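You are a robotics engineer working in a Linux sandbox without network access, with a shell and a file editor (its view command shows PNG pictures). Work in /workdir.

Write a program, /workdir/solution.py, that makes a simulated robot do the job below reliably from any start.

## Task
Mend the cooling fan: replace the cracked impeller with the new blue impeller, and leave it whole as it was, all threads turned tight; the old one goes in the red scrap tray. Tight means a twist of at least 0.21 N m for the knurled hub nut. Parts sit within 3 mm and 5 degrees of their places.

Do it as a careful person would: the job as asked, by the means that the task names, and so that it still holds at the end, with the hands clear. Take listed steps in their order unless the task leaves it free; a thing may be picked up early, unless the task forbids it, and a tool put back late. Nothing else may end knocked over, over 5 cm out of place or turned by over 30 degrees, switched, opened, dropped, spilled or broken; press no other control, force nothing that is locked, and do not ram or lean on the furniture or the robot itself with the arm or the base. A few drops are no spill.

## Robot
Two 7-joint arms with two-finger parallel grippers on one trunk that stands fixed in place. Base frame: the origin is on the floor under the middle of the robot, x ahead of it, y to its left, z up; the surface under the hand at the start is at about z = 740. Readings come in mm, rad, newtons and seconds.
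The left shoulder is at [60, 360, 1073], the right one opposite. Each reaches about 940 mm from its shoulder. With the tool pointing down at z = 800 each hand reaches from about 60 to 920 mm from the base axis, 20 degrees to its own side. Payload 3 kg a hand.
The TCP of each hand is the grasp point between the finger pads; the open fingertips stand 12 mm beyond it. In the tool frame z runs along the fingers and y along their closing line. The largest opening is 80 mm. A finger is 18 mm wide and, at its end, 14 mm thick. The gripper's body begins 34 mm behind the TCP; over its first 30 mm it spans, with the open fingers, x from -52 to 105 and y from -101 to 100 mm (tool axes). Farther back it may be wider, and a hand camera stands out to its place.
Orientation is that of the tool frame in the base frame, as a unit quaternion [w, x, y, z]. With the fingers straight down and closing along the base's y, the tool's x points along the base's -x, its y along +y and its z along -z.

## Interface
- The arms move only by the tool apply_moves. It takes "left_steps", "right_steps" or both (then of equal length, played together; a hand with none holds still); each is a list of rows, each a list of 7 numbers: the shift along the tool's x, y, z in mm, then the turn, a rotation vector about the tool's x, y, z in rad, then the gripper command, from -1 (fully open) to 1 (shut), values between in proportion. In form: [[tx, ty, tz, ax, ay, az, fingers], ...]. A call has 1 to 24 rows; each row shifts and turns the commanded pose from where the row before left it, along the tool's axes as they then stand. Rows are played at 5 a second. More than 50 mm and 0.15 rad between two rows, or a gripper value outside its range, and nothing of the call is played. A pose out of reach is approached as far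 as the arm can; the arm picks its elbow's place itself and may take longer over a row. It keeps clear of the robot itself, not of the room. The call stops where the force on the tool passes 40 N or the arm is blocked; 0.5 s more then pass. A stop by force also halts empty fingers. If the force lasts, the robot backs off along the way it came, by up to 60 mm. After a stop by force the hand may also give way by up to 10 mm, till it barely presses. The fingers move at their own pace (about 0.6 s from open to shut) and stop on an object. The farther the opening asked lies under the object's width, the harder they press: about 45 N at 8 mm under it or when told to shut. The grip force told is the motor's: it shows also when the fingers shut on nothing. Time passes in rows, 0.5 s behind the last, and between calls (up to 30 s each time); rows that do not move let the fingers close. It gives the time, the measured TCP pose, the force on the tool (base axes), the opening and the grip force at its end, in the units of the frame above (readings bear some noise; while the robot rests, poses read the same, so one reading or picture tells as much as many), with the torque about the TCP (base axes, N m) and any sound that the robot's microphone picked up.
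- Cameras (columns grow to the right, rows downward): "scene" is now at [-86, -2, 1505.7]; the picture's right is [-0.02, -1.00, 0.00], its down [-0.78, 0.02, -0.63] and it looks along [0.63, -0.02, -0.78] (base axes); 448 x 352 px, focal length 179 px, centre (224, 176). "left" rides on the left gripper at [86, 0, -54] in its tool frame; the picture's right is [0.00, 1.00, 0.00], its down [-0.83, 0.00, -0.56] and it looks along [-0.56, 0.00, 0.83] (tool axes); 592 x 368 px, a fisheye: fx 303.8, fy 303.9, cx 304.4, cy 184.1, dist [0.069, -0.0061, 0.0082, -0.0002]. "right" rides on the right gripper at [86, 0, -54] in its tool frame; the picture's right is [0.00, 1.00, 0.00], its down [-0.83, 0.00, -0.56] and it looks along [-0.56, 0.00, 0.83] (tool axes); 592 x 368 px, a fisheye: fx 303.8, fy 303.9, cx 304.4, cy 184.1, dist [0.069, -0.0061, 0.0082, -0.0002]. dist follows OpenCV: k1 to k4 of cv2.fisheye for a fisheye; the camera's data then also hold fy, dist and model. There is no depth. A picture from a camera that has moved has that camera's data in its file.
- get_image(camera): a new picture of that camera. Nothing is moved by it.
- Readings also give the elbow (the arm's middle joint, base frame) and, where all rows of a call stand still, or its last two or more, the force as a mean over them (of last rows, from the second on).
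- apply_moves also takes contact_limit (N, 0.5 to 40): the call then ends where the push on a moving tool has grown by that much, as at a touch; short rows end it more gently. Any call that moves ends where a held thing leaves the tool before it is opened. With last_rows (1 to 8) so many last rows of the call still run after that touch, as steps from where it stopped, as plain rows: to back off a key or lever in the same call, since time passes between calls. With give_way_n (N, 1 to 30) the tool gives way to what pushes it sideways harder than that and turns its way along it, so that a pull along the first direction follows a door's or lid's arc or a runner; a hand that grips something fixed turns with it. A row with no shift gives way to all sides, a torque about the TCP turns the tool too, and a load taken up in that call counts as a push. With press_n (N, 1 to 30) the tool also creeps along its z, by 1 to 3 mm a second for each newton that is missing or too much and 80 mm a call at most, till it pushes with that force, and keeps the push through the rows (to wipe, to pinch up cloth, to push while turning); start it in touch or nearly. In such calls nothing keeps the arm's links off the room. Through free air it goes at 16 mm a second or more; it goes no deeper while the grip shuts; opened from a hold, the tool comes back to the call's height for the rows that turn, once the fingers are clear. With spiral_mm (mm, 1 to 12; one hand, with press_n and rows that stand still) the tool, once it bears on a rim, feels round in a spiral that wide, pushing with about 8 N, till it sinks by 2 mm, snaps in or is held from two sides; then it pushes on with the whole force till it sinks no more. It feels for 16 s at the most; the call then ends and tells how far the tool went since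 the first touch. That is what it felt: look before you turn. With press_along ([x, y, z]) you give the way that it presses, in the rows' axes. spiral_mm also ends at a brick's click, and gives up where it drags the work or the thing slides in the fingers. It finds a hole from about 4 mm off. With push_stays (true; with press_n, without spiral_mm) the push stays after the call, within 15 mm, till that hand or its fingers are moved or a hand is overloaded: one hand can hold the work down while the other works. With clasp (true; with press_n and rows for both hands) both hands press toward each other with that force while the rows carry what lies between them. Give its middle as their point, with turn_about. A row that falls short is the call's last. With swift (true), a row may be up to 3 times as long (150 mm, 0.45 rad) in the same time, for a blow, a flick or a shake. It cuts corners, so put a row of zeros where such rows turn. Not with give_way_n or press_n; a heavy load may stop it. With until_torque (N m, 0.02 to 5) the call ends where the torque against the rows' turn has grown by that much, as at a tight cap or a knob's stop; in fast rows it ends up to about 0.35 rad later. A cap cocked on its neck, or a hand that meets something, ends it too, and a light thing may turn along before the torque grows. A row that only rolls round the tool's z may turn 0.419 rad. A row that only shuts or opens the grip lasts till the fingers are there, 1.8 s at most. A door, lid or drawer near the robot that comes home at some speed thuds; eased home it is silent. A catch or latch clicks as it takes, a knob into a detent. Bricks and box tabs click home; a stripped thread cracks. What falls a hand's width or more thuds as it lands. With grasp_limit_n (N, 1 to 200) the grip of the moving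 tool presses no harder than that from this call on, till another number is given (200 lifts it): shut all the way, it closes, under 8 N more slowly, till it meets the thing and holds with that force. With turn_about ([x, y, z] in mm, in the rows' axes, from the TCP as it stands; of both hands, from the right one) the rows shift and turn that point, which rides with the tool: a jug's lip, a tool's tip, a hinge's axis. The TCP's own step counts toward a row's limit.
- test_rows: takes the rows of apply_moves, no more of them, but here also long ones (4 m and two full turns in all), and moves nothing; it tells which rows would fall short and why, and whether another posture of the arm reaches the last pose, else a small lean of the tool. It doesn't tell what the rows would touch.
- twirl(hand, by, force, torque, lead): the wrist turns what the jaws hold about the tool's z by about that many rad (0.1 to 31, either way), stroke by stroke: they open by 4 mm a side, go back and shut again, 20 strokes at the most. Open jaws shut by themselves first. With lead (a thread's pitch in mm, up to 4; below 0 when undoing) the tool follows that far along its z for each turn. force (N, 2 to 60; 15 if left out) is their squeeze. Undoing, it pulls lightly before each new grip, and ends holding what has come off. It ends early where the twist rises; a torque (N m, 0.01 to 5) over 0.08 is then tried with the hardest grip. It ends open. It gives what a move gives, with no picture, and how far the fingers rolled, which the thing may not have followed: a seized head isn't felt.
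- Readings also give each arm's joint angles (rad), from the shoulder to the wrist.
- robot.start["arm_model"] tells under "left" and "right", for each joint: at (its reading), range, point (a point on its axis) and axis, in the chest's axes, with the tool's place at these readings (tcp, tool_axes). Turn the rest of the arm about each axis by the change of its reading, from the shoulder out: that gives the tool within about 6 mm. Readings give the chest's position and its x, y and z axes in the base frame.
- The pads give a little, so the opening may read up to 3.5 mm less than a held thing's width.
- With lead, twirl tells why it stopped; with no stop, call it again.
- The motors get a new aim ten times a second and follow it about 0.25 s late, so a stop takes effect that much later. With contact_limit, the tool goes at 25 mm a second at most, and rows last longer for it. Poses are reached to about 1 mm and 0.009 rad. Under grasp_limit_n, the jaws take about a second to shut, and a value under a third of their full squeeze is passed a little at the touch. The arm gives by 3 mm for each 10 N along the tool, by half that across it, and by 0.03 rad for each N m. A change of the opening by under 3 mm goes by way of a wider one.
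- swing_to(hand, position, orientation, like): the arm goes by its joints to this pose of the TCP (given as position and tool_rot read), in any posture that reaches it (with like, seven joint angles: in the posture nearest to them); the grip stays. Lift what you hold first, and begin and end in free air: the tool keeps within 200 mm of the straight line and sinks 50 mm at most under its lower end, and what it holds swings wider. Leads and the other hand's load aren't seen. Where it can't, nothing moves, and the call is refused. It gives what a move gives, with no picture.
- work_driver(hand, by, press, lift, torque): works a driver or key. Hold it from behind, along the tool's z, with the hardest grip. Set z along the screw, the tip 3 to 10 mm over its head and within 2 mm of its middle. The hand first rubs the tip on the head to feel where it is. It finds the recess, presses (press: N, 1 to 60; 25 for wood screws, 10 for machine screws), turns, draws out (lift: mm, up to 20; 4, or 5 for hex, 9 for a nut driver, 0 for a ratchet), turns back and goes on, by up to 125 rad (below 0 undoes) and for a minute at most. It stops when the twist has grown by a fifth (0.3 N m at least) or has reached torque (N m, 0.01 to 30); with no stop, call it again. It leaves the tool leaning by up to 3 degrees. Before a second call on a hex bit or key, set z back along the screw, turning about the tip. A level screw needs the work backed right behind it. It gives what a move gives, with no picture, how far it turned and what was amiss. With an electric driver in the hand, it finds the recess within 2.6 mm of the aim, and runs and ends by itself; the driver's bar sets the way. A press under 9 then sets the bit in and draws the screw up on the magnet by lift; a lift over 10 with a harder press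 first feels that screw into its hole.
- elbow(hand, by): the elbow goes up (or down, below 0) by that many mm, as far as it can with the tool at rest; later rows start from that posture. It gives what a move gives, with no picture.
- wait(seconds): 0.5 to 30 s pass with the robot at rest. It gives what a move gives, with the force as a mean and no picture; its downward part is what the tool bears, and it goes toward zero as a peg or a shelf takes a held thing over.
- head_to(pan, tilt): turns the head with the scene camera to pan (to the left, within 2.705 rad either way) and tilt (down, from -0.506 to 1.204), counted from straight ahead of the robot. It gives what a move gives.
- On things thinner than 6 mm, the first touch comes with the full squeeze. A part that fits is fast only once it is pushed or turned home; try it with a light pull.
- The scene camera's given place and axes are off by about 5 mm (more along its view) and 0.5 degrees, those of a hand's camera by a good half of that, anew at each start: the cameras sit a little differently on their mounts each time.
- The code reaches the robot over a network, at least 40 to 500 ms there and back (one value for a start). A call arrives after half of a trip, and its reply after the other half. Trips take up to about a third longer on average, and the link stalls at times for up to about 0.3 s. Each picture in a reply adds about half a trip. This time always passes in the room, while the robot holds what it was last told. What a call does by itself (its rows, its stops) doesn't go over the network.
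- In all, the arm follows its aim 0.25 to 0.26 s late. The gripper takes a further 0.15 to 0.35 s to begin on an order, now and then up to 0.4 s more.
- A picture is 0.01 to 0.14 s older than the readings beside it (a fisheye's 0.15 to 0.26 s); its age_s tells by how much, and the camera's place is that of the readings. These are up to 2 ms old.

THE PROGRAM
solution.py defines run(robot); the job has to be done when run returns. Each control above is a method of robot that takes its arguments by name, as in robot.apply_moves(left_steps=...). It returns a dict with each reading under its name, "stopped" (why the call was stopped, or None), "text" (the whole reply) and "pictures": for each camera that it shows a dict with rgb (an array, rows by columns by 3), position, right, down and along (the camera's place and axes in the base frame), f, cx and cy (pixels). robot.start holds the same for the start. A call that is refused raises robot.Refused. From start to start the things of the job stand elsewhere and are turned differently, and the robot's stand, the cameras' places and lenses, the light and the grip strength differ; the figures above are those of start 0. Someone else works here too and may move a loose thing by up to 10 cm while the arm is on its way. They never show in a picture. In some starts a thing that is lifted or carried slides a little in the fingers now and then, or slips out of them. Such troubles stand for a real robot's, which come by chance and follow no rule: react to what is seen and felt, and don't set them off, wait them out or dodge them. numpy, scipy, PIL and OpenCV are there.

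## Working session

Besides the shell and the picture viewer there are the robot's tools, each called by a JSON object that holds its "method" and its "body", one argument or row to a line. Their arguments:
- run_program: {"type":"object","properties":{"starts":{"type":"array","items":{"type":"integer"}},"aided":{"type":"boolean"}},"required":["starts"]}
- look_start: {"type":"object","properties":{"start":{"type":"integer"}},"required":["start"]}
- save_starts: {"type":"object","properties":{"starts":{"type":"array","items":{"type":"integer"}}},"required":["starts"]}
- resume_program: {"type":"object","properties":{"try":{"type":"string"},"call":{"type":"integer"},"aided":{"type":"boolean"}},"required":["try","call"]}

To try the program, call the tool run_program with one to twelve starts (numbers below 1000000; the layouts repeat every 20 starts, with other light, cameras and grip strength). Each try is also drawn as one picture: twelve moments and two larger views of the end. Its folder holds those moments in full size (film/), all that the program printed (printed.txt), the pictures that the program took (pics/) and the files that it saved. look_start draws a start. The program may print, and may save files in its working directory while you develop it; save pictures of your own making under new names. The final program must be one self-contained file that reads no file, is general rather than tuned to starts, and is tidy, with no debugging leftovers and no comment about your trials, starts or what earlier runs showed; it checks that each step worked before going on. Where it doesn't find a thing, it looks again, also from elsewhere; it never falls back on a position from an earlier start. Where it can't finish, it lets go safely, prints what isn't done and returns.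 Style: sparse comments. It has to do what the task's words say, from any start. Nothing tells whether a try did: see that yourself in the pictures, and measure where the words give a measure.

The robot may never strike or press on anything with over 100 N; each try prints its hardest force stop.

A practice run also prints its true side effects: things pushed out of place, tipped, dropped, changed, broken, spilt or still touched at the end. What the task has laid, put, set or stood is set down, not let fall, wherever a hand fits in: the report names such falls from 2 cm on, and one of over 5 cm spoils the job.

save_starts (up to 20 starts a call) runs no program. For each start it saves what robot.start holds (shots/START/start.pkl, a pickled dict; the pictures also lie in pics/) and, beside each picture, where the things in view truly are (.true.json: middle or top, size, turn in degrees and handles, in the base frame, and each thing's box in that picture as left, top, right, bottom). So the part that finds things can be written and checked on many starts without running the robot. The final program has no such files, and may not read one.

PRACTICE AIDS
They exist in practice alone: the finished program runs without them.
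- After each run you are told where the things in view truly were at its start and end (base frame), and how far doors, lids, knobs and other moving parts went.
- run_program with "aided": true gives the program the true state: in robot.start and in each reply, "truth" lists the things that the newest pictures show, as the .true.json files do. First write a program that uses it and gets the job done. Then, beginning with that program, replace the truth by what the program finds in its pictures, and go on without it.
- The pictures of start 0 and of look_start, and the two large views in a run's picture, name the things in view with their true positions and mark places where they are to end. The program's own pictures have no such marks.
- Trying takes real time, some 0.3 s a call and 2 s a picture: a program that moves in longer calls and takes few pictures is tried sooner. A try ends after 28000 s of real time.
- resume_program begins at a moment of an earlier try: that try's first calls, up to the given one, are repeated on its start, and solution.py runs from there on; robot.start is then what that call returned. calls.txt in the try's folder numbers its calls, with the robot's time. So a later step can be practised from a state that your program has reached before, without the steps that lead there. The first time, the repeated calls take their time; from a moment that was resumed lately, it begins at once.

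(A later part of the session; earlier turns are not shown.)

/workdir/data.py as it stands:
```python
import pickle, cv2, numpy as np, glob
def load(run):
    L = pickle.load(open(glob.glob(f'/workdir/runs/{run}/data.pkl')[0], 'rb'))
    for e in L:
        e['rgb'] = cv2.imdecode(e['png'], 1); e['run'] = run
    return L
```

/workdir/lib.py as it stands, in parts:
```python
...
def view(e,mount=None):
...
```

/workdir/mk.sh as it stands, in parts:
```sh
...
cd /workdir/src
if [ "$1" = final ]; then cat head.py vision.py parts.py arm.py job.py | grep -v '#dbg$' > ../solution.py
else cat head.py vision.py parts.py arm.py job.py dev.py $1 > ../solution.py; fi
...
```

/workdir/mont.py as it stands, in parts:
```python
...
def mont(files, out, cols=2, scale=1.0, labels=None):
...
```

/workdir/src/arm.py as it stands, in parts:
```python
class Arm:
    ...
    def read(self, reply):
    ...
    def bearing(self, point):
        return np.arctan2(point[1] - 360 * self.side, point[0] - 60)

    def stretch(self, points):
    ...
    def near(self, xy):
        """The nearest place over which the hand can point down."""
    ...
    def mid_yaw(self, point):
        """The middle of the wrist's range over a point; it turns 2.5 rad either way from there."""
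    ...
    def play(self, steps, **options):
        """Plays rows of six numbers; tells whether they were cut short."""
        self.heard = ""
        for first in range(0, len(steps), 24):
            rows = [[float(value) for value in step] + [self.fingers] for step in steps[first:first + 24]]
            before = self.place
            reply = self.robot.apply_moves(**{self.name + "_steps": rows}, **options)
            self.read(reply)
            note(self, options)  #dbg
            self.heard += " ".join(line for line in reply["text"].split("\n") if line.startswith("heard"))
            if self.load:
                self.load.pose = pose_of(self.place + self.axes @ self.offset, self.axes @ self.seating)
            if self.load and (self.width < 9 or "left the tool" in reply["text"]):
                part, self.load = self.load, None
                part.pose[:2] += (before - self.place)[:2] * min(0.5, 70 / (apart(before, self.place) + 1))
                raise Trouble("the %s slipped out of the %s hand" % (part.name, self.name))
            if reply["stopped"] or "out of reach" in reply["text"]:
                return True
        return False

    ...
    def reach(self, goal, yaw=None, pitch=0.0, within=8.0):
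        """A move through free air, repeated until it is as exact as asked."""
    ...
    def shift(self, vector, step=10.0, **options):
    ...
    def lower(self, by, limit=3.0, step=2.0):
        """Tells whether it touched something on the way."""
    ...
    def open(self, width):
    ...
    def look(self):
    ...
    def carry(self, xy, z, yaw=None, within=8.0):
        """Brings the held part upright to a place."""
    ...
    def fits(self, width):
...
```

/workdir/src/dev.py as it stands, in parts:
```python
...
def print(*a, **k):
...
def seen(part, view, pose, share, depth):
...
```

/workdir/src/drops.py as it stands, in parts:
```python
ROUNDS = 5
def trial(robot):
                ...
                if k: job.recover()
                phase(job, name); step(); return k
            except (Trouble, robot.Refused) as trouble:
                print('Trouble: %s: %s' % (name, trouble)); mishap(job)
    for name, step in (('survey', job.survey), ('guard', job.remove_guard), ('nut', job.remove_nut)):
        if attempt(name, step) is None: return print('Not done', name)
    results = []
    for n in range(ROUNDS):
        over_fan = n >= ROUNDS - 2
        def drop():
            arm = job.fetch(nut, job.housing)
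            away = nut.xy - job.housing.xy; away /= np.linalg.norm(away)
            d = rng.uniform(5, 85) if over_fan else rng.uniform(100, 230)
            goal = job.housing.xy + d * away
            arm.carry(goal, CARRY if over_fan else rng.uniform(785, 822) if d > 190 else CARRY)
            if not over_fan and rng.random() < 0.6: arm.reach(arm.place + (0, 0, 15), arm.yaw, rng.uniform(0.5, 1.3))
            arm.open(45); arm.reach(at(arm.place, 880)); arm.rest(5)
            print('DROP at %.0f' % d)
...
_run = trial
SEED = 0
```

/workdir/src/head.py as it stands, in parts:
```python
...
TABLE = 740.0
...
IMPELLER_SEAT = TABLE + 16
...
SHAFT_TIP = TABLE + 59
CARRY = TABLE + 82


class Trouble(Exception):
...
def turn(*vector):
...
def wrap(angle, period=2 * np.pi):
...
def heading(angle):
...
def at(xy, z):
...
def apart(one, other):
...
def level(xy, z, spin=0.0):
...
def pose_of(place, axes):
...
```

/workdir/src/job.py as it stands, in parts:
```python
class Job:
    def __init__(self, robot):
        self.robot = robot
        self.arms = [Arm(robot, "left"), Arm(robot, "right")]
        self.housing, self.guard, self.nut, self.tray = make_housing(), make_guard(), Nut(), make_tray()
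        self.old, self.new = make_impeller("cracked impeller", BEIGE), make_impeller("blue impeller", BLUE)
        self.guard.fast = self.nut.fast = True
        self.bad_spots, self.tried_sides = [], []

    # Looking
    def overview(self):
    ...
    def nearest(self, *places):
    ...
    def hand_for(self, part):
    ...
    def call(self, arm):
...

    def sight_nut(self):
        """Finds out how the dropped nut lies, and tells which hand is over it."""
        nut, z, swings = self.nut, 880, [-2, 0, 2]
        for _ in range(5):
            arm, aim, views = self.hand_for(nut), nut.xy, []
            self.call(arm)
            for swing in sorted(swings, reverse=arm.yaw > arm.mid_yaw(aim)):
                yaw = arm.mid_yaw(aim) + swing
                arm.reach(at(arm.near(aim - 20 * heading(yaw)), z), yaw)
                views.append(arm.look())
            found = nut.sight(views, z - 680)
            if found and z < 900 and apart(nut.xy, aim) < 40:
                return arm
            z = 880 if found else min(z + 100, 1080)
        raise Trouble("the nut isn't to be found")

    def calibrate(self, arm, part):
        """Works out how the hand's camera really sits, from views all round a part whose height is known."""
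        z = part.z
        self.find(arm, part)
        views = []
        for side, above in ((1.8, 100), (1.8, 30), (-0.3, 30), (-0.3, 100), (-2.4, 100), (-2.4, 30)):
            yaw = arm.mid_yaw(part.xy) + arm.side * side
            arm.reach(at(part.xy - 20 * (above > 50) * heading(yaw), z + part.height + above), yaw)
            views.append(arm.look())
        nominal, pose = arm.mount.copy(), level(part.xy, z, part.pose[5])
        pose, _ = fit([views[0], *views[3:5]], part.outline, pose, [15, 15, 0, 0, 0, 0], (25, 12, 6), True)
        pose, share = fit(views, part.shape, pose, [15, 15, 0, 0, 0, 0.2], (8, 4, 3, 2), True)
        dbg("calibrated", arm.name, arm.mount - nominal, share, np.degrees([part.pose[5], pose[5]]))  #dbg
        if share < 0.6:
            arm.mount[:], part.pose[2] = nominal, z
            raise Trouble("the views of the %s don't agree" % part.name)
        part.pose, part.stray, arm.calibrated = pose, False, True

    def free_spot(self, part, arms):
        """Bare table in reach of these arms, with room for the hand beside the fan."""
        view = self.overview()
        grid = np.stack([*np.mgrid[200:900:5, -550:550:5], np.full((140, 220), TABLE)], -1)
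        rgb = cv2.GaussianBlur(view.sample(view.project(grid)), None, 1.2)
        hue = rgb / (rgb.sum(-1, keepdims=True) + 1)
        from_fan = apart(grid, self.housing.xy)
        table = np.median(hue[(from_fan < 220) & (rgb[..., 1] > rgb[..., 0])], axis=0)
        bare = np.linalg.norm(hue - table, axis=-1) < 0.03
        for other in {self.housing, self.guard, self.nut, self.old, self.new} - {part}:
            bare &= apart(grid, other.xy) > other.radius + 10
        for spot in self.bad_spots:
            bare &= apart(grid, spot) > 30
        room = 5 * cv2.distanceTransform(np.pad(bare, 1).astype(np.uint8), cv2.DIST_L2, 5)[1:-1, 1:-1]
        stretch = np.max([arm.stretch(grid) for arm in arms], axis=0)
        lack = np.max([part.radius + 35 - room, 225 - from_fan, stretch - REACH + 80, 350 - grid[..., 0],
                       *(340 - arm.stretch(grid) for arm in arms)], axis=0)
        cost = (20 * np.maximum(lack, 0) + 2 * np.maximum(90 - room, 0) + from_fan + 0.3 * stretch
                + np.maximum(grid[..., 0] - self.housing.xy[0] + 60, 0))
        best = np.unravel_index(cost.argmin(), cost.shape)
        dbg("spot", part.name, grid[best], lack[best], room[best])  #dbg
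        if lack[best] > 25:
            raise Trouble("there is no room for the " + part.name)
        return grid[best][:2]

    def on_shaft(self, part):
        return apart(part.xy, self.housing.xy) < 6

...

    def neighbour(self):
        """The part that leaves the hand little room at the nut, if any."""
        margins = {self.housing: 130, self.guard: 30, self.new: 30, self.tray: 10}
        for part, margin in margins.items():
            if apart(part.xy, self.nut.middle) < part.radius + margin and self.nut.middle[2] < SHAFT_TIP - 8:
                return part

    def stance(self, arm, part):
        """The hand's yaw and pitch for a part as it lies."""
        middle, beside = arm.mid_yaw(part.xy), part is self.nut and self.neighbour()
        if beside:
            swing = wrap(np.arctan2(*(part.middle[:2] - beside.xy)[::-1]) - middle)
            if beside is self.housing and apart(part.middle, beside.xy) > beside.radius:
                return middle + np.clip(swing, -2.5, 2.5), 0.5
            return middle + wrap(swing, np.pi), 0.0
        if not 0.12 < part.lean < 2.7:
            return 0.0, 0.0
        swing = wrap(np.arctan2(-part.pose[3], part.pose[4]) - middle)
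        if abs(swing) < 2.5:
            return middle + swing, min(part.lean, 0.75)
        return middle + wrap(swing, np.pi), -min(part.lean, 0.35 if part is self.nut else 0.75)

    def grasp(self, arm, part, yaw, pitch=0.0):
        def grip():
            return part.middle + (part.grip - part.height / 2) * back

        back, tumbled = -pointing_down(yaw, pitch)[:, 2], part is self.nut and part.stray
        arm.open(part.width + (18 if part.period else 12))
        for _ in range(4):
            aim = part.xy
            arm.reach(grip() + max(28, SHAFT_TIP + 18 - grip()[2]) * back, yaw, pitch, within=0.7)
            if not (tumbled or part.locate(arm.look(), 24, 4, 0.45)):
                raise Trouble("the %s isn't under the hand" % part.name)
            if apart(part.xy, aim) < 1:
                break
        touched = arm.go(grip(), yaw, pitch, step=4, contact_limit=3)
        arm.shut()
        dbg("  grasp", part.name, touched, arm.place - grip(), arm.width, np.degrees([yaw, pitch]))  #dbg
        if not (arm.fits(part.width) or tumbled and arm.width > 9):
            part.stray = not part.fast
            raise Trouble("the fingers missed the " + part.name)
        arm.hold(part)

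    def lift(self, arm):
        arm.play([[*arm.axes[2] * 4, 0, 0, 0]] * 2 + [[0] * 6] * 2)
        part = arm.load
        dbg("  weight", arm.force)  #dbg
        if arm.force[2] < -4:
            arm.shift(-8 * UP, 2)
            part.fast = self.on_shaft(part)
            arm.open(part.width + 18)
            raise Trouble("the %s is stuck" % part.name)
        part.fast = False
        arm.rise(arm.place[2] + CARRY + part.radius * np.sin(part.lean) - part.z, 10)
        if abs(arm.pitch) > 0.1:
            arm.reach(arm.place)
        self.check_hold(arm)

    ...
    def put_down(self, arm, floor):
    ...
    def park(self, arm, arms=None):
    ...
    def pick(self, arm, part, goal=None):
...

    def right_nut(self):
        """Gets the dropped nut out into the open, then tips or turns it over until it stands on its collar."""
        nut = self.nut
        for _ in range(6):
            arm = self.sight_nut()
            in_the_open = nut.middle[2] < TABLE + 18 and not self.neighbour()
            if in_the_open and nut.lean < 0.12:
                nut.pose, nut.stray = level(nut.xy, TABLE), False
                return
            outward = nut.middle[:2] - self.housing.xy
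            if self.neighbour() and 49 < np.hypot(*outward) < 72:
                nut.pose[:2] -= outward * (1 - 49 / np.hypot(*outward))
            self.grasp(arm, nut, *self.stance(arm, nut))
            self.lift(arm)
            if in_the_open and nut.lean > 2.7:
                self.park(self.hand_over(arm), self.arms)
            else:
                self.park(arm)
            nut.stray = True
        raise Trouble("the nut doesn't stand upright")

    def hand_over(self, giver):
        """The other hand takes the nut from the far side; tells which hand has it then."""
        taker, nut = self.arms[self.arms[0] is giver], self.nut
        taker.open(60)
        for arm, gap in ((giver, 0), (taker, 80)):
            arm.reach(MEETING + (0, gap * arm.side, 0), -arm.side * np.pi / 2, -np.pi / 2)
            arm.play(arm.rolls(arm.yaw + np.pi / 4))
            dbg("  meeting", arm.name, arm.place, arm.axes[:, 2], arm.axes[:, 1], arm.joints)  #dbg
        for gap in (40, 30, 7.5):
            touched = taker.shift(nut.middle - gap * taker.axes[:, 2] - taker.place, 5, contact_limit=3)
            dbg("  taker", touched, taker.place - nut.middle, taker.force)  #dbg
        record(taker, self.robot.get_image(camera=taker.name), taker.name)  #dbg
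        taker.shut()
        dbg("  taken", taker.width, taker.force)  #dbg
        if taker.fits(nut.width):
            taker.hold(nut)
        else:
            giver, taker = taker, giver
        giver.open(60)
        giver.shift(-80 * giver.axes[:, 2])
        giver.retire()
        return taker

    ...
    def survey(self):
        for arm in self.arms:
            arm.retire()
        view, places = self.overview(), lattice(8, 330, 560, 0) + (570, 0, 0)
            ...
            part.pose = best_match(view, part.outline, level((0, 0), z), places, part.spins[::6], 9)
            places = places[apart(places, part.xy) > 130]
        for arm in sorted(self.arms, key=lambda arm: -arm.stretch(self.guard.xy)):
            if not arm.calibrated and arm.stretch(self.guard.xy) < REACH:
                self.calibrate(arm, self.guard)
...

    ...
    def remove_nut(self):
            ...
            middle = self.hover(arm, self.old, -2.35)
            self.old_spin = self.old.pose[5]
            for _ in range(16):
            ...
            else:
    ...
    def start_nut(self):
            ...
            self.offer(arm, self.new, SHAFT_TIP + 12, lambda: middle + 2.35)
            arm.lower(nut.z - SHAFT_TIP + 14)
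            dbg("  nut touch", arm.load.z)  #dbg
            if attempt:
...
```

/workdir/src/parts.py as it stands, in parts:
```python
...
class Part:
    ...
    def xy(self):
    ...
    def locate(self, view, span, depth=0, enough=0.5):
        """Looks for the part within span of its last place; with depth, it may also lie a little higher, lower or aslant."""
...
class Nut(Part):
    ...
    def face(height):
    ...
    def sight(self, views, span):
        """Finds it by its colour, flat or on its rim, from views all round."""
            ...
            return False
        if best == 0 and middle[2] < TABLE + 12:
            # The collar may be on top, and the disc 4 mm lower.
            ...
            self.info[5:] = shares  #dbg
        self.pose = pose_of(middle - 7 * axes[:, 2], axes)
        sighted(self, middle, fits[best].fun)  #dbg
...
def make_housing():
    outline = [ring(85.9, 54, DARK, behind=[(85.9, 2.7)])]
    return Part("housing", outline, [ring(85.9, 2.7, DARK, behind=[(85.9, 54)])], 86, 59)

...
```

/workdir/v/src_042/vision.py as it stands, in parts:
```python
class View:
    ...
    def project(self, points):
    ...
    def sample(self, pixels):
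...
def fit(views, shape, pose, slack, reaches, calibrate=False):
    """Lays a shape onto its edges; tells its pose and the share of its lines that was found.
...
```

```bash
cd /workdir && cat > sub.py <<'E'
def sub(f, a, b):
    f='/workdir/src/'+f; s=open(f).read(); assert s.count(a)==1, (f,a,s.count(a)); open(f,'w').write(s.replace(a,b))
def between(f, a, b, new):
    f='/workdir/src/'+f; s=open(f).read(); i=s.index(a); j=s.index(b,i); open(f,'w').write(s[:i]+new+s[j:])
E
python - <<'E'
from sub import *
between('parts.py','        if best == 0 and middle[2]','        self.pose = pose_of(middle','''        # Upside down, its disc lies 4 mm lower.
        shares = [fit(views, self.face(height), level(fits[0].x, TABLE), [3, 3, 1, 0, 0, 0], (5, 3, 2))[1] for height in (14, 10)]
        self.info[5:] = shares  #dbg
        if middle[2] < TABLE + 18 and max(shares) > 0.7 or middle[2] < TABLE + 9 and best == 0:
            middle, axes = at(fits[0].x, TABLE + 7), turn(0, 3.14 * np.argmax(shares), 0)
''')
sub('parts.py','behind=[(85.9, 54)])], 86, 59)','behind=[(85.9, 54)])], 86, 59, width=7.5, grip=62)')
sub('arm.py','(self.width < 9 or','(self.width < self.load.width / 3 or')
sub('arm.py','np.arctan2(point[1] - 360 * self.side, point[0] - 60)','np.arctan2(point[..., 1] - 360 * self.side, point[..., 0] - 60)')
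J='job.py'
sub(J,'self.bad_spots, self.tried_sides = [], []','self.bad_spots, self.tried_sides = [], []\n        self.vacated = None')
between(J,'    def sight_nut','    def calibrate','''    def sight_nut(self):
        """Finds out how the dropped nut lies; tells which hand is over it, if it was found."""
        nut, z, heights = self.nut, 880, [960, 1040]
        for _ in range(5):
            arm, aim, views = self.hand_for(nut), nut.xy, []
            self.call(arm)
            for swing in sorted((-2, 0, 2), reverse=arm.yaw > arm.mid_yaw(aim)):
                yaw = arm.mid_yaw(aim) + swing
                arm.reach(at(arm.near(aim - 20 * heading(yaw)), z), yaw)
                views.append(arm.look())
            found = nut.sight(views, z - 680)
            if found and z == 880 and apart(nut.xy, aim) < 40:
                return arm
            if not (found or heights):
                break
            z = 880 if found else heights.pop(0)

''')
sub(J,'''        from_fan = apart(grid, self.housing.xy)
''','''        site = self.housing.xy if self.vacated is None else self.vacated
        from_fan = apart(grid, site)
''')
sub(J,'''                       *(340 - arm.stretch(grid) for arm in arms)], axis=0)''','''                       *(340 - arm.stretch(grid) for arm in arms),
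                       *(400 * (-arm.side * arm.bearing(grid) - 0.9) for arm in arms)], axis=0)''')
sub(J,'grid[..., 0] - self.housing.xy[0] + 60','grid[..., 0] - site[0] + 60')
between(J,'    def neighbour','    def grasp','''    def neighbour(self):
        """The part that leaves the hand little room at the nut, if any."""
        for part, margin in ((self.housing, 130), (self.guard, 30), (self.new, 30), (self.tray, 10)):
            if apart(part.xy, self.nut.middle) < part.radius + margin:
                return part

    def stance(self, arm, part):
        """The hand's yaw and pitch for a part as it lies."""
        yaw, pitch = np.arctan2(-part.pose[3], part.pose[4]), min(part.lean, 0.75)
        beside = part is self.nut and self.neighbour()
        if beside:
            # The fingers close along the neighbour's edge, and the hand leans away from the housing's rim.
            yaw, gap = np.arctan2(*(part.middle[:2] - beside.xy)[::-1]), apart(part.middle, beside.xy) - 80
            pitch = min(10 / gap, 0.4) if beside is self.housing and gap > 10 else 0.0
        elif not 0.12 < part.lean < 2.7:
            return 0.0, 0.0
        middle = arm.mid_yaw(part.xy)
        swing = wrap(yaw - middle)
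        if abs(swing) < 2.5:
            return middle + swing, pitch
        return middle + wrap(swing, np.pi), -min(pitch, 0.35 if part is self.nut else 0.75)

''')
sub(J,'if not (tumbled or part.locate(arm.look(), 24, 4, 0.45)):','if not (tumbled or part is self.housing or part.locate(arm.look(), 24, 4, 0.45)):')
sub(J,'if arm.force[2] < -4:\n            arm.shift(-8','if arm.force[2] < -4 and part is not self.housing:\n            arm.shift(-8')
between(J,'    def right_nut','    def hand_over','''    def right_nut(self):
        """Gets the dropped nut out into the open, then tips or turns it over until it stands on its collar."""
        nut, fan = self.nut, self.housing
        for _ in range(6):
            if self.vacated is not None and apart(nut.xy, self.vacated) > 140:
                self.move_fan()
            arm = self.sight_nut()
            inside = apart(nut.middle, fan.xy) < 70 and nut.middle[2] < SHAFT_TIP - 8
            if not arm or inside and nut.middle[2] < IMPELLER_SEAT + 10:
                if not arm and self.vacated is not None:
                    self.move_fan()
                    raise Trouble("the nut isn't to be found")
                nut.pose = level(fan.xy, TABLE)
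                self.move_fan()
                continue
            in_the_open = nut.middle[2] < TABLE + 18 and not self.neighbour() and self.vacated is None
            if in_the_open and nut.lean < 0.12:
                nut.pose, nut.stray = level(nut.xy, TABLE), False
                return
            if inside:
                nut.pose[:2] += (fan.xy - nut.middle[:2]) * (1 - 49 / apart(nut.middle, fan.xy))
            self.grasp(arm, nut, *self.stance(arm, nut))
            self.lift(arm)
            if in_the_open and nut.lean > 2.7:
                self.park(self.hand_over(arm), self.arms)
            else:
                self.park(arm)
            nut.stray = True
        raise Trouble("the nut doesn't stand upright")

    def move_fan(self):
        """Carries the fan by its shaft off a nut that has fallen through it, or back to its place."""
        fan, site = self.housing, self.vacated
        arm = self.nearest(fan.xy if site is None else site)
        self.pick(arm, fan)
        if site is None:
            self.vacated = fan.xy
            self.park(arm)
        else:
            arm.carry(site, CARRY, arm.yaw - fan.pose[5])
            self.put_down(arm, TABLE)
            self.vacated = None

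''')
s=open('/workdir/src/job.py').read().replace('old_spin','rotor_spin'); open('/workdir/src/job.py','w').write(s)
sub(J,'''            arm.lower(nut.z - SHAFT_TIP + 14)
''','''            self.rotor_spin = self.new.pose[5]
            arm.lower(nut.z - SHAFT_TIP + 14)
''')
sub('drops.py',"over_fan = n >= ROUNDS - 2","over_fan = n % 2 == 0")
sub('drops.py',"rng.uniform(5, 85)","rng.uniform(15, 75)")
sub('drops.py',"rng.uniform(0.5, 1.3))","rng.uniform(0.5, 1.0) * (1 if away[0] < -0.3 else -0.6))")
sub('drops.py',"SEED = 0","SEED = 1")
E
./mk.sh drops.py
```

```text
1247 ../solution.py
```

{"method": "run_program", "body": {
  "starts": [0,1,3,5,7,8,9,12],
  "aided": true
}}

```text
start 0: the program ran to its end; ended at 608 s after 340 calls; force stops 0; side effects: none; picture: runs/044_start0/film.png
truly, at the start (base frame, mm): fan housing middle [479.0, 3.0, 770.0], turned -108.0 degrees; blue impeller middle [591.0, 336.0, 756.0], turned -85.0 degrees; knurled hub nut middle [479.0, 3.0, 795.0], turned -108.0 degrees; finger guard middle [479.0, 3.0, 808.0], turned -108.0 degrees; cracked impeller middle [479.0, 3.0, 772.0], turned -108.0 degrees; red scrap tray top [592.0, -272.0, 744.0], turned -99.0 degrees; red scrap tray middle [592.0, -272.0, 754.0], turned -99.0 degrees; leaflet middle [851.0, 12.0, 873.0], turned -80.0 degrees
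truly, at the end (base frame, mm): fan housing middle [479.0, 12.0, 770.0], turned -110.0 degrees; blue impeller middle [591.0, 336.0, 756.0], turned -85.0 degrees; knurled hub nut middle [541.0, 30.0, 775.0], turned -49.0 degrees; finger guard middle [403.0, 391.0, 758.0], turned -87.0 degrees; cracked impeller middle [479.0, 12.0, 772.0], turned 176.0 degrees; red scrap tray top [592.0, -272.0, 744.0], turned -99.0 degrees; red scrap tray middle [592.0, -272.0, 754.0], turned -99.0 degrees
r64 z774 t86->z775 t89(None)

start 1: the program ran to its end; ended at 1175 s after 680 calls; force stops 1, the hardest at 40 N; side effects: none; picture: runs/044_start1/film.png
truly, at the start (base frame, mm): fan housing middle [540.0, 53.0, 770.0], turned -112.0 degrees; blue impeller middle [723.0, 278.0, 756.0], turned 86.0 degrees; knurled hub nut middle [540.0, 53.0, 795.0], turned -112.0 degrees; finger guard middle [540.0, 53.0, 808.0], turned -112.0 degrees; cracked impeller middle [540.0, 52.0, 772.0], turned -112.0 degrees; red scrap tray top [670.0, -254.0, 744.0], turned -91.0 degrees; red scrap tray middle [670.0, -254.0, 754.0], turned -91.0 degrees; leaflet middle [887.0, -74.0, 873.0], turned -90.0 degrees
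truly, at the end (base frame, mm): fan housing middle [538.0, 58.0, 770.0], turned -107.0 degrees; blue impeller middle [723.0, 278.0, 756.0], turned 86.0 degrees; knurled hub nut middle [474.0, 275.0, 747.0], turned 26.0 degrees; finger guard middle [350.0, 175.0, 758.0], turned -80.0 degrees; cracked impeller middle [538.0, 58.0, 772.0], turned -102.0 degrees; red scrap tray top [670.0, -254.0, 744.0], turned -91.0 degrees; red scrap tray middle [670.0, -254.0, 754.0], turned -91.0 degrees
r57 z753 t54->z747 t0(0); r206 z747 t180->z747 t0(0); r24 z795 t0->z747 t0(0); r238 z747 t180->z747 t0(0); r59 z773 t58->z747 t0(0)

start 3: the program ran to its end; ended at 1396 s after 740 calls; force stops 0; side effects: none; picture: runs/044_start3/film.png
truly, at the start (base frame, mm): fan housing middle [615.0, -60.0, 770.0], turned -78.0 degrees; blue impeller middle [659.0, 188.0, 756.0], turned 98.0 degrees; knurled hub nut middle [615.0, -60.0, 795.0], turned -78.0 degrees; finger guard middle [615.0, -60.0, 808.0], turned -78.0 degrees; cracked impeller middle [615.0, -60.0, 772.0], turned -78.0 degrees; red scrap tray top [609.0, -312.0, 744.0], turned -103.0 degrees; red scrap tray middle [609.0, -312.0, 754.0], turned -103.0 degrees; leaflet middle [909.0, 58.0, 873.0], turned -91.0 degrees
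truly, at the end (base frame, mm): fan housing middle [611.0, -56.0, 770.0], turned -80.0 degrees; blue impeller middle [659.0, 188.0, 756.0], turned 98.0 degrees; knurled hub nut middle [651.0, -7.0, 774.0], turned 157.0 degrees; finger guard middle [405.0, -140.0, 758.0], turned -79.0 degrees; cracked impeller middle [611.0, -57.0, 773.0], turned -149.0 degrees; red scrap tray top [609.0, -312.0, 744.0], turned -103.0 degrees; red scrap tray middle [609.0, -312.0, 754.0], turned -103.0 degrees
r59 z755 t124->z747 t0(1); r274 z747 t180->z747 t0(0); r64 z774 t86->z775 t89(None)

start 5: the program ran to its end; ended at 544 s after 322 calls; force stops 0; side effects: none; picture: runs/044_start5/film.png
truly, at the start (base frame, mm): fan housing middle [660.0, 49.0, 770.0], turned -103.0 degrees; blue impeller middle [691.0, 275.0, 756.0], turned -95.0 degrees; knurled hub nut middle [660.0, 49.0, 795.0], turned -103.0 degrees; finger guard middle [660.0, 49.0, 808.0], turned -103.0 degrees; cracked impeller middle [660.0, 49.0, 772.0], turned -103.0 degrees; red scrap tray top [631.0, -271.0, 744.0], turned -111.0 degrees; red scrap tray middle [631.0, -271.0, 754.0], turned -111.0 degrees; leaflet middle [908.0, -5.0, 873.0], turned -92.0 degrees
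truly, at the end (base frame, mm): fan housing middle [656.0, 52.0, 770.0], turned -103.0 degrees; blue impeller middle [691.0, 275.0, 756.0], turned -95.0 degrees; knurled hub nut middle [626.0, 110.0, 774.0], turned -132.0 degrees; finger guard middle [470.0, 171.0, 758.0], turned -61.0 degrees; cracked impeller middle [656.0, 52.0, 773.0], turned -154.0 degrees; red scrap tray top [631.0, -271.0, 744.0], turned -111.0 degrees; red scrap tray middle [631.0, -271.0, 754.0], turned -111.0 degrees
r64 z775 t93->z775 t84(None)

start 7: the program ran to its end; ended at 1046 s after 675 calls; force stops 0; side effects: none; picture: runs/044_start7/film.png
truly, at the start (base frame, mm): fan housing middle [617.0, -36.0, 770.0], turned -91.0 degrees; blue impeller middle [479.0, 182.0, 756.0], turned -78.0 degrees; knurled hub nut middle [617.0, -36.0, 795.0], turned -91.0 degrees; finger guard middle [617.0, -36.0, 808.0], turned -91.0 degrees; cracked impeller middle [617.0, -36.0, 772.0], turned -91.0 degrees; red scrap tray top [504.0, -273.0, 744.0], turned -99.0 degrees; red scrap tray middle [504.0, -273.0, 754.0], turned -99.0 degrees; leaflet middle [873.0, -66.0, 873.0], turned -84.0 degrees
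truly, at the end (base frame, mm): fan housing middle [612.0, -38.0, 770.0], turned -86.0 degrees; blue impeller middle [479.0, 182.0, 756.0], turned -78.0 degrees; knurled hub nut middle [355.0, 103.0, 747.0], turned -33.0 degrees; finger guard middle [307.0, 6.0, 758.0], turned -91.0 degrees; cracked impeller middle [612.0, -39.0, 772.0], turned -95.0 degrees; red scrap tray top [504.0, -273.0, 744.0], turned -99.0 degrees; red scrap tray middle [504.0, -273.0, 754.0], turned -99.0 degrees
r59 z753 t53->z747 t0(2); r265 z747 t0->z747 t0(0); r61 z776 t109->z747 t0(1); r412 z754 t90->z747 t0(0); r40 z782 t172->z747 t180(None)

start 8: the program ran to its end; ended at 1230 s after 793 calls; force stops 0; side effects: none; picture: runs/044_start8/film.png
truly, at the start (base frame, mm): fan housing middle [499.0, 31.0, 770.0], turned -56.0 degrees; blue impeller middle [561.0, 265.0, 756.0], turned 178.0 degrees; knurled hub nut middle [499.0, 31.0, 795.0], turned -56.0 degrees; finger guard middle [499.0, 31.0, 808.0], turned -56.0 degrees; cracked impeller middle [499.0, 31.0, 772.0], turned -56.0 degrees; red scrap tray top [556.0, -217.0, 744.0], turned -102.0 degrees; red scrap tray middle [556.0, -217.0, 754.0], turned -102.0 degrees; leaflet middle [824.0, 77.0, 873.0], turned -88.0 degrees
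truly, at the end (base frame, mm): fan housing middle [495.0, 32.0, 770.0], turned -46.0 degrees; blue impeller middle [561.0, 265.0, 756.0], turned 178.0 degrees; knurled hub nut middle [415.0, 384.0, 747.0], turned 48.0 degrees; finger guard middle [359.0, 205.0, 758.0], turned -20.0 degrees; cracked impeller middle [494.0, 32.0, 772.0], turned -43.0 degrees; red scrap tray top [561.0, -218.0, 744.0], turned -103.0 degrees; red scrap tray middle [561.0, -218.0, 754.0], turned -103.0 degrees
r55 z753 t54->z747 t0(2); r239 z747 t180->z747 t0(0); r53 z755 t103->z747 t0(1); r366 z754 t90->z747 t0(0); r21 z795 t0->z747 t0(0)

start 9: the program ran to its end; ended at 1086 s after 715 calls; force stops 0; side effects: none; picture: runs/044_start9/film.png
truly, at the start (base frame, mm): fan housing middle [654.0, 33.0, 770.0], turned -109.0 degrees; blue impeller middle [582.0, 276.0, 756.0], turned -39.0 degrees; knurled hub nut middle [654.0, 33.0, 795.0], turned -109.0 degrees; finger guard middle [654.0, 33.0, 808.0], turned -109.0 degrees; cracked impeller middle [654.0, 33.0, 772.0], turned -109.0 degrees; red scrap tray top [547.0, -220.0, 744.0], turned -115.0 degrees; red scrap tray middle [547.0, -220.0, 754.0], turned -115.0 degrees
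truly, at the end (base frame, mm): fan housing middle [655.0, 36.0, 770.0], turned -106.0 degrees; blue impeller middle [582.0, 276.0, 756.0], turned -39.0 degrees; knurled hub nut middle [350.0, -36.0, 747.0], turned 37.0 degrees; finger guard middle [446.0, 120.0, 758.0], turned -78.0 degrees; cracked impeller middle [655.0, 36.0, 772.0], turned -110.0 degrees; red scrap tray top [547.0, -220.0, 744.0], turned -115.0 degrees; red scrap tray middle [547.0, -220.0, 754.0], turned -115.0 degrees
r24 z795 t0->z747 t0(0); r172 z747 t0->z747 t0(1); r53 z752 t48->z747 t0(3); r275 z747 t180->z747 t0(0); r57 z774 t69->z747 t0(0)

start 12: the program ran to its end; ended at 817 s after 515 calls; force stops 0; side effects: none; picture: runs/044_start12/film.png
truly, at the start (base frame, mm): fan housing middle [653.0, 37.0, 770.0], turned -70.0 degrees; blue impeller middle [636.0, 260.0, 756.0], turned 175.0 degrees; knurled hub nut middle [653.0, 37.0, 795.0], turned -70.0 degrees; finger guard middle [653.0, 37.0, 808.0], turned -70.0 degrees; cracked impeller middle [653.0, 37.0, 772.0], turned -70.0 degrees; red scrap tray top [636.0, -240.0, 744.0], turned -96.0 degrees; red scrap tray middle [636.0, -240.0, 754.0], turned -96.0 degrees; leaflet middle [894.0, -55.0, 873.0], turned -86.0 degrees
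truly, at the end (base frame, mm): fan housing middle [653.0, 39.0, 770.0], turned -70.0 degrees; blue impeller middle [636.0, 260.0, 756.0], turned 175.0 degrees; knurled hub nut middle [381.0, -28.0, 747.0], turned 66.0 degrees; finger guard middle [454.0, 145.0, 758.0], turned -35.0 degrees; cracked impeller middle [654.0, 39.0, 772.0], turned -68.0 degrees; red scrap tray top [636.0, -240.0, 744.0], turned -96.0 degrees; red scrap tray middle [636.0, -240.0, 754.0], turned -96.0 degrees
r18 z795 t0->z747 t0(0); r120 z747 t0->z747 t0(0); r58 z776 t102->z747 t0(0); r262 z747 t0->z747 t0(0); r60 z774 t61->z747 t0(0)
```

```bash
cd /workdir; for s in 0 1 3 5 7 8 9; do echo "== $s"; grep -h "^Trouble" runs/044_start$s/log.txt | cut -c9-120 | uniq -c; done; echo; F='sed s/array//g;s/\x27//g;s/fun.*true,/true/'; grep -h "grasp housing\|hold housing\|put housing\|spot housing" -A0 runs/044_start[17]/log.txt | grep -v '^--' | cut -c1-120 | head -24; grep -h -A1 "grasp housing" runs/044_start1/log.txt | grep weight; echo; awk '/right 0/{f=1} f' runs/044_start0/log.txt | grep "sighted\|grasp\|##" | $F | cut -c1-130 | head -8; echo; awk '/right 4/{f=1} f' runs/044_start7/log.txt | grep "sighted\|grasp\|##\|Trouble\|spot\|put" | $F | cut -c1-130 | head -24; grep -h "##.*force\|##.*40" runs/044_start1/log.txt | cut -c1-200 | head -3
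```

```text
== 0
      1  guard: the guard slipped out of the left hand
      6  right 0: the fingers missed the nut
== 1
== 3
      1  guard: the guard slipped out of the right hand
      1  right 0: the fingers missed the nut
      1  drop 1: the nut slipped out of the right hand
      1  drop 2: the nut slipped out of the right hand
      6  right 2: the fingers missed the nut
== 5
      6  right 0: the fingers missed the nut
== 7
      1  right 0: something is in the way under the housing
      1  right 0: something is in the way under the nut
      1  right 2: something is in the way under the nut
      6  right 4: the fingers missed the nut
== 8
      1  right 0: there is no room for the housing
      1  right 0: the nut isn't to be found
      1  right 2: something is in the way under the nut
== 9
      1  drop 0: the nut isn't under the hand
      1  right 1: the nut slipped out of the right hand
      2  right 2: the nut slipped out of the left hand
      1  right 2: the housing slipped out of the left hand

[388]   grasp housing False [ 0.29 -0.1   0.  ] 6.9 [0. 0.]
[393]   hold housing [ 0.12  0.08 61.69] [-0.09 -0.81  0.  ]
[393] spot housing [480. 355. 740.] -0.91 121.91
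[402]   put housing 0.31
[476]   grasp housing False [ 0.25 -0.08  0.6 ] 6.9 [0. 0.]
[481]   hold housing [-0.01 -0.02 62.49] [ 0.04 -0.73  0.34]
[490]   put housing 0.31
[317]   grasp housing False [ 0.16 -0.66 -0.3 ] 7.3 [0. 0.]
[322]   hold housing [ 0.54 -0.   61.38] [ 0.01 -0.47  0.  ]
[322] spot housing [ 510. -240.  740.] -0.23 123.84
[327]   put housing 28.12
[334]   hold housing [ 0.14  0.06 61.45] [-0.03 -0.57  0.11]
[334] spot housing [ 295. -190.  740.] 55.0 66.98
[425]   grasp housing False [0.5  0.89 0.82] 7.1 [79.99 -9.98]
[431]   hold housing [ 1.09  0.02 61.91] [ 0.43  0.1  -0.12]
[440]   put housing 0.29
[389]   weight [-0.04  0.08 -6.7 ]
[478]   weight [-0.14 -0.1  -6.61]

[395]   sighted 43 disc [472.55  70.88 774.19] lean 90 dir -68 true [473.0, 71.0, 774.0], t, 86)
[408]   grasp nut True [-0.44  0.29  4.41] 0.0 [-88.09  -0.  ]
[434]   sighted 47 disc [485.46  75.27 774.6 ] lean 90 dir -90 true [486.0, 75.0, 775.0], t, 85)
[445]   grasp nut True [0.14 0.07 4.4 ] 0.0 [-99.02  -0.  ]
[467]   sighted 51 disc [498.35  71.8  774.26] lean 90 dir -90 true [499.0, 72.0, 774.0], t, 85)
[477]   grasp nut True [ 0.63 -0.73  4.74] 0.0 [-110.17   -0.  ]
[504]   sighted 55 disc [509.08  66.85 775.17] lean 90 dir -113 true [510.0, 67.0, 774.0], t, 87)
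[520]   grasp nut True [ 1.   -0.16  3.43] 0.0 [59.98  0.  ]

   ## right 487.1 [ 554.6 -146.2  851.6] heard: thud
[504]   sighted 70 disc [ 375.61 -161.25  747.  ] lean 0 dir -0 true [377.0, -161.0, 747.0], t, 0)
[518]   sighted 73 disc [ 376.7  -160.87  747.  ] lean 0 dir -0 true [377.0, -161.0, 747.0], t, 0)
[529]   grasp nut False [ 0.3   0.27 -1.  ] 27.1 [83.34 -0.  ]
[534] spot nut [ 420. -465.  740.] -35.0 88.94
[542]   put nut 0.13
[557]   sighted 78 disc [ 420.78 -464.71  747.  ] lean 0 dir -0 true [421.0, -465.0, 747.0], t, 0)
      seen 84 grasp<pick nut 8.0 share 1.00 err [-1.3  0.1  0.6] lean 0.1
[577]   grasp nut False [ 0.86 -1.19  1.29] 26.6 [0. 0.]
[601]   sighted 87 disc [591.25 -95.39 773.99] lean 90 dir -135 true [592.0, -96.0, 776.0], t, 109)
[611]   grasp nut True [-0.02  0.6   5.21] 13.8 [69.93 -0.  ]
[615] spot nut [ 445. -190.  740.] -0.24 50.94
[620]   put nut 29.22
Trouble: right 2: something is in the way under the nut
[627] spot nut [405.  85. 740.] 14.0 35.0
[635]   put nut 3.21
[657]   sighted 95 disc [401.27  86.92 747.  ] lean 0 dir -0 true [401.0, 87.0, 747.0], t, 0)
      seen 101 grasp<pick nut 8.0 share 1.00 err [-0.7 -0.4  1. ] lean 0.4
[686]   grasp nut False [ 0.98 -0.97  0.08] 26.9 [0. 0.]
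   ## right 694.8 [467.   47.2 852.3] heard: thud
[716]   sighted 104 disc [248.9  155.32 755.61] lean 90 dir 68 true [250.0, 157.0, 754.0], t, 90)
[730]   sighted 107 disc [250.13 156.84 753.7 ] lean 90 dir 68 true [250.0, 157.0, 754.0], t, 90)
[741]   grasp nut False [-1.02  0.48  0.45] 27.3 [-112.5   -20.05]
[747] spot nut [640. 185. 740.] -0.05 71.94
   ## left 113.0 [540.1  52.7 839.7] heard: pop
   ## left 137.6 [349.9 174.9 777.3] stopped in row 10 (left hand): the force on the tool passed its limit at 40 N (the readings are from after the stop); the commanded pose is now the measured one
```

```bash
cd /workdir && grep -B6 -A3 "passed its limit" runs/044_start1/log.txt | cut -c1-130 | tail -8; grep -h "spot housing" runs/044_start8/log.txt; cat > t_ov.py <<'E'
from lib import *
ims=[]
for run,times in (('044_start7',(322,615)),('044_start8',None)):
    d=load(run); sc=[e for e in d if e['camera']=='scene' and 'right' in e['phase']]
    for e in ([min(sc,key=lambda e:abs(e['time']-t)) for t in times] if times else sc[:1]):
        v=view(e); grid = np.stack([*np.mgrid[200:900:5, -550:550:5], np.full((140, 220), TABLE)], -1)
        rgb = cv2.GaussianBlur(v.sample(v.project(grid)), None, 1.2); hue = rgb / (rgb.sum(-1, keepdims=True) + 1)
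        H=[x for x in d if 'housing' in x['truth']][0]['truth']['housing']['centre']
        table = np.median(hue[(apart(grid,H) < 220) & (rgb[..., 1] > rgb[..., 0])], axis=0); print(table)
        bare = np.linalg.norm(hue - table, axis=-1) < 0.03
        ims+=[rgb.astype(np.uint8)[::-1,::-1,::-1].copy(), cv2.cvtColor(bare.astype(np.uint8)[::-1,::-1]*255,cv2.COLOR_GRAY2BGR)]
mont(ims,'v/m.png',2,2)
E
python t_ov.py
```

```text
      seen 17 check_hold<lift guard 8.0 share 0.52 err [-0.3 -0.6  0.1] lean 0.4
      seen 17 check_hold<lift guard 8.0 share 0.52 err [-0.3 -0.6  0.1] lean 0.4
[127]   hold guard [-0.02  0.01 37.02] [-0.18 -0.33  8.06]
[127] spot guard [350. 175. 740.] 0.0 129.88
   ## left 137.6 [349.9 174.9 777.3] stopped in row 10 (left hand): the force on the tool passed its limit at 40 N (the readings a
[138]   put guard 0.28
[141] state: housing [540, 54, 770] -112 t0; new [723, 278, 756] 86 t0; nut [540, 54, 795] -112 t0; guard [541, 54, 839] -112 t0; 
===== nut
[318] spot housing [ 385. -125.  740.] 33.17 87.95
[323] spot housing [ 380. -120.  740.] 34.37 92.95
[514] spot housing [405. 420. 740.] -0.89 121.89
[903] spot housing [405. 420. 740.] -0.89 121.89
[0.33 0.34 0.33]
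[0.33 0.34 0.33]
[0.31 0.37 0.32]
```

View /workdir/v/m.png

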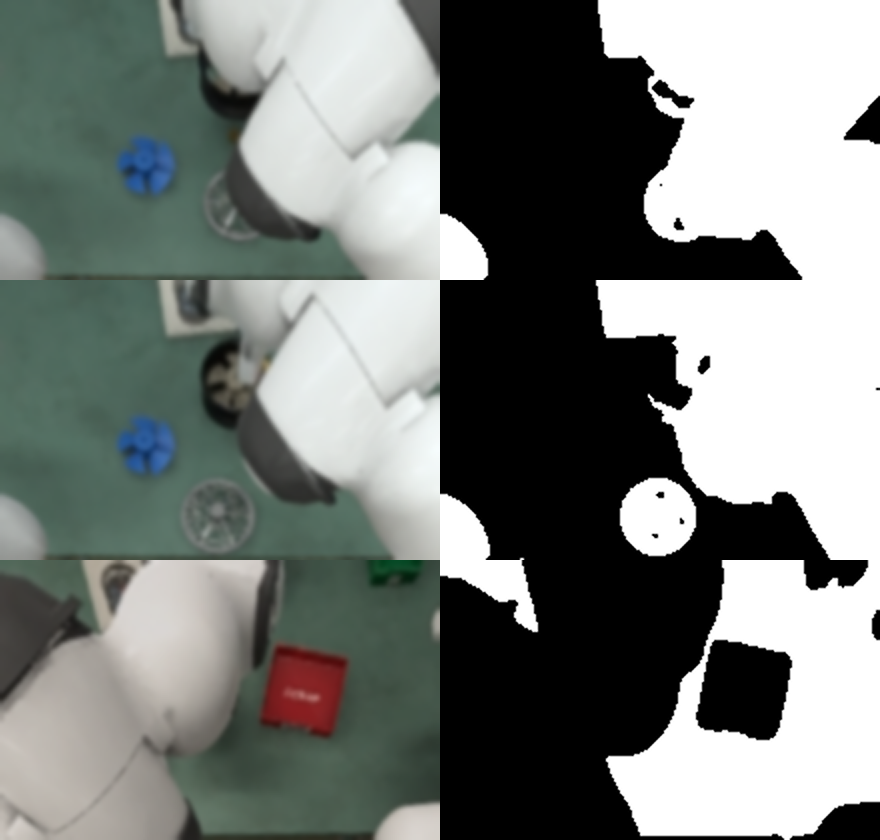

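```bash
cd /workdir && python - <<'E'
from sub import *
J='job.py'
between(J,'    def free_spot','        for other in {self.housing','''    def map_table(self, view):
        """Notes where the table is bare. What the grey arms hide stays as it was last seen."""
        rgb = cv2.GaussianBlur(view.sample(view.project(GRID)), None, 1.2)
        hue = rgb / (rgb.sum(-1, keepdims=True) + 1)
        if self.table_hue is None:
            self.table_hue = np.median(hue[(apart(GRID, self.guard.xy) < 220) & (rgb[..., 1] > rgb[..., 0])], axis=0)
        unlike = np.linalg.norm(hue - self.table_hue, axis=-1)
        self.bare = (unlike < 0.03) | (self.bare & (unlike < 0.12))

    def free_spot(self, part, arms):
        """Bare table in reach of these arms, with room for the hand beside the fan."""
        self.map_table(self.overview())
        site = self.housing.xy if self.vacated is None else self.vacated
        bare, from_fan = self.bare.copy(), apart(GRID, site)
''')
s=open('/workdir/src/job.py').read(); i=s.index('    def free_spot'); j=s.index('    def on_shaft')
s=s[:i]+s[i:j].replace('grid','GRID')+s[j:]; open('/workdir/src/job.py','w').write(s)
sub(J,'        self.vacated = None\n\n    # Looking','        self.table_hue, self.bare, self.vacated = None, False, None\n\n    # Looking')
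sub(J,'''            places = places[apart(places, part.xy) > 130]
''','''            places = places[apart(places, part.xy) > 130]
        self.map_table(view)
''')
sub('head.py','CARRY = TABLE + 82\n','CARRY = TABLE + 82\nGRID = np.stack([*np.mgrid[200:900:5, -550:550:5], np.full((140, 220), TABLE)], -1)\n')
sub(J,'''            if inside:
                nut.pose[:2] += (fan.xy - nut.middle[:2]) * (1 - 49 / apart(nut.middle, fan.xy))
''','''            if inside:
                radius = apart(nut.middle, fan.xy)
                nut.pose[:2] += (nut.middle[:2] - fan.xy) * (np.clip(radius, 40, 55) / radius - 1)
''')
sub(J,'arm.open(part.width + (18 if part.period else 12))','arm.open(part.width + (8 if tumbled else 12 if part is self.nut else 18))')
sub(J,'''        nut, fan = self.nut, self.housing
        for _ in range(6):
''','''        nut, fan = self.nut, self.housing
        for _ in range(6):
''')
sub('drops.py',"over_fan = n % 2 == 0","over_fan = n != 2")
sub('drops.py',"rng.uniform(15, 75)","rng.uniform(30, 75)")
sub('drops.py',"SEED = 1","SEED = 2")
E
./mk.sh drops.py; sed -n '/def free_spot/,/def on_shaft/p' src/job.py
```

```text
1254 ../solution.py
    def free_spot(self, part, arms):
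        """Bare table in reach of these arms, with room for the hand beside the fan."""
        self.map_table(self.overview())
        site = self.housing.xy if self.vacated is None else self.vacated
        bare, from_fan = self.bare.copy(), apart(GRID, site)
        for other in {self.housing, self.guard, self.nut, self.old, self.new} - {part}:
            bare &= apart(GRID, other.xy) > other.radius + 10
        for spot in self.bad_spots:
            bare &= apart(GRID, spot) > 30
        room = 5 * cv2.distanceTransform(np.pad(bare, 1).astype(np.uint8), cv2.DIST_L2, 5)[1:-1, 1:-1]
        stretch = np.max([arm.stretch(GRID) for arm in arms], axis=0)
        lack = np.max([part.radius + 35 - room, 225 - from_fan, stretch - REACH + 80, 350 - GRID[..., 0],
                       *(340 - arm.stretch(GRID) for arm in arms),
                       *(400 * (-arm.side * arm.bearing(GRID) - 0.9) for arm in arms)], axis=0)
        cost = (20 * np.maximum(lack, 0) + 2 * np.maximum(90 - room, 0) + from_fan + 0.3 * stretch
                + np.maximum(GRID[..., 0] - site[0] + 60, 0))
        best = np.unravel_index(cost.argmin(), cost.shape)
        dbg("spot", part.name, GRID[best], lack[best], room[best])  #dbg
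        if lack[best] > 25:
            raise Trouble("there is no room for the " + part.name)
        return GRID[best][:2]

    def on_shaft(self, part):
```

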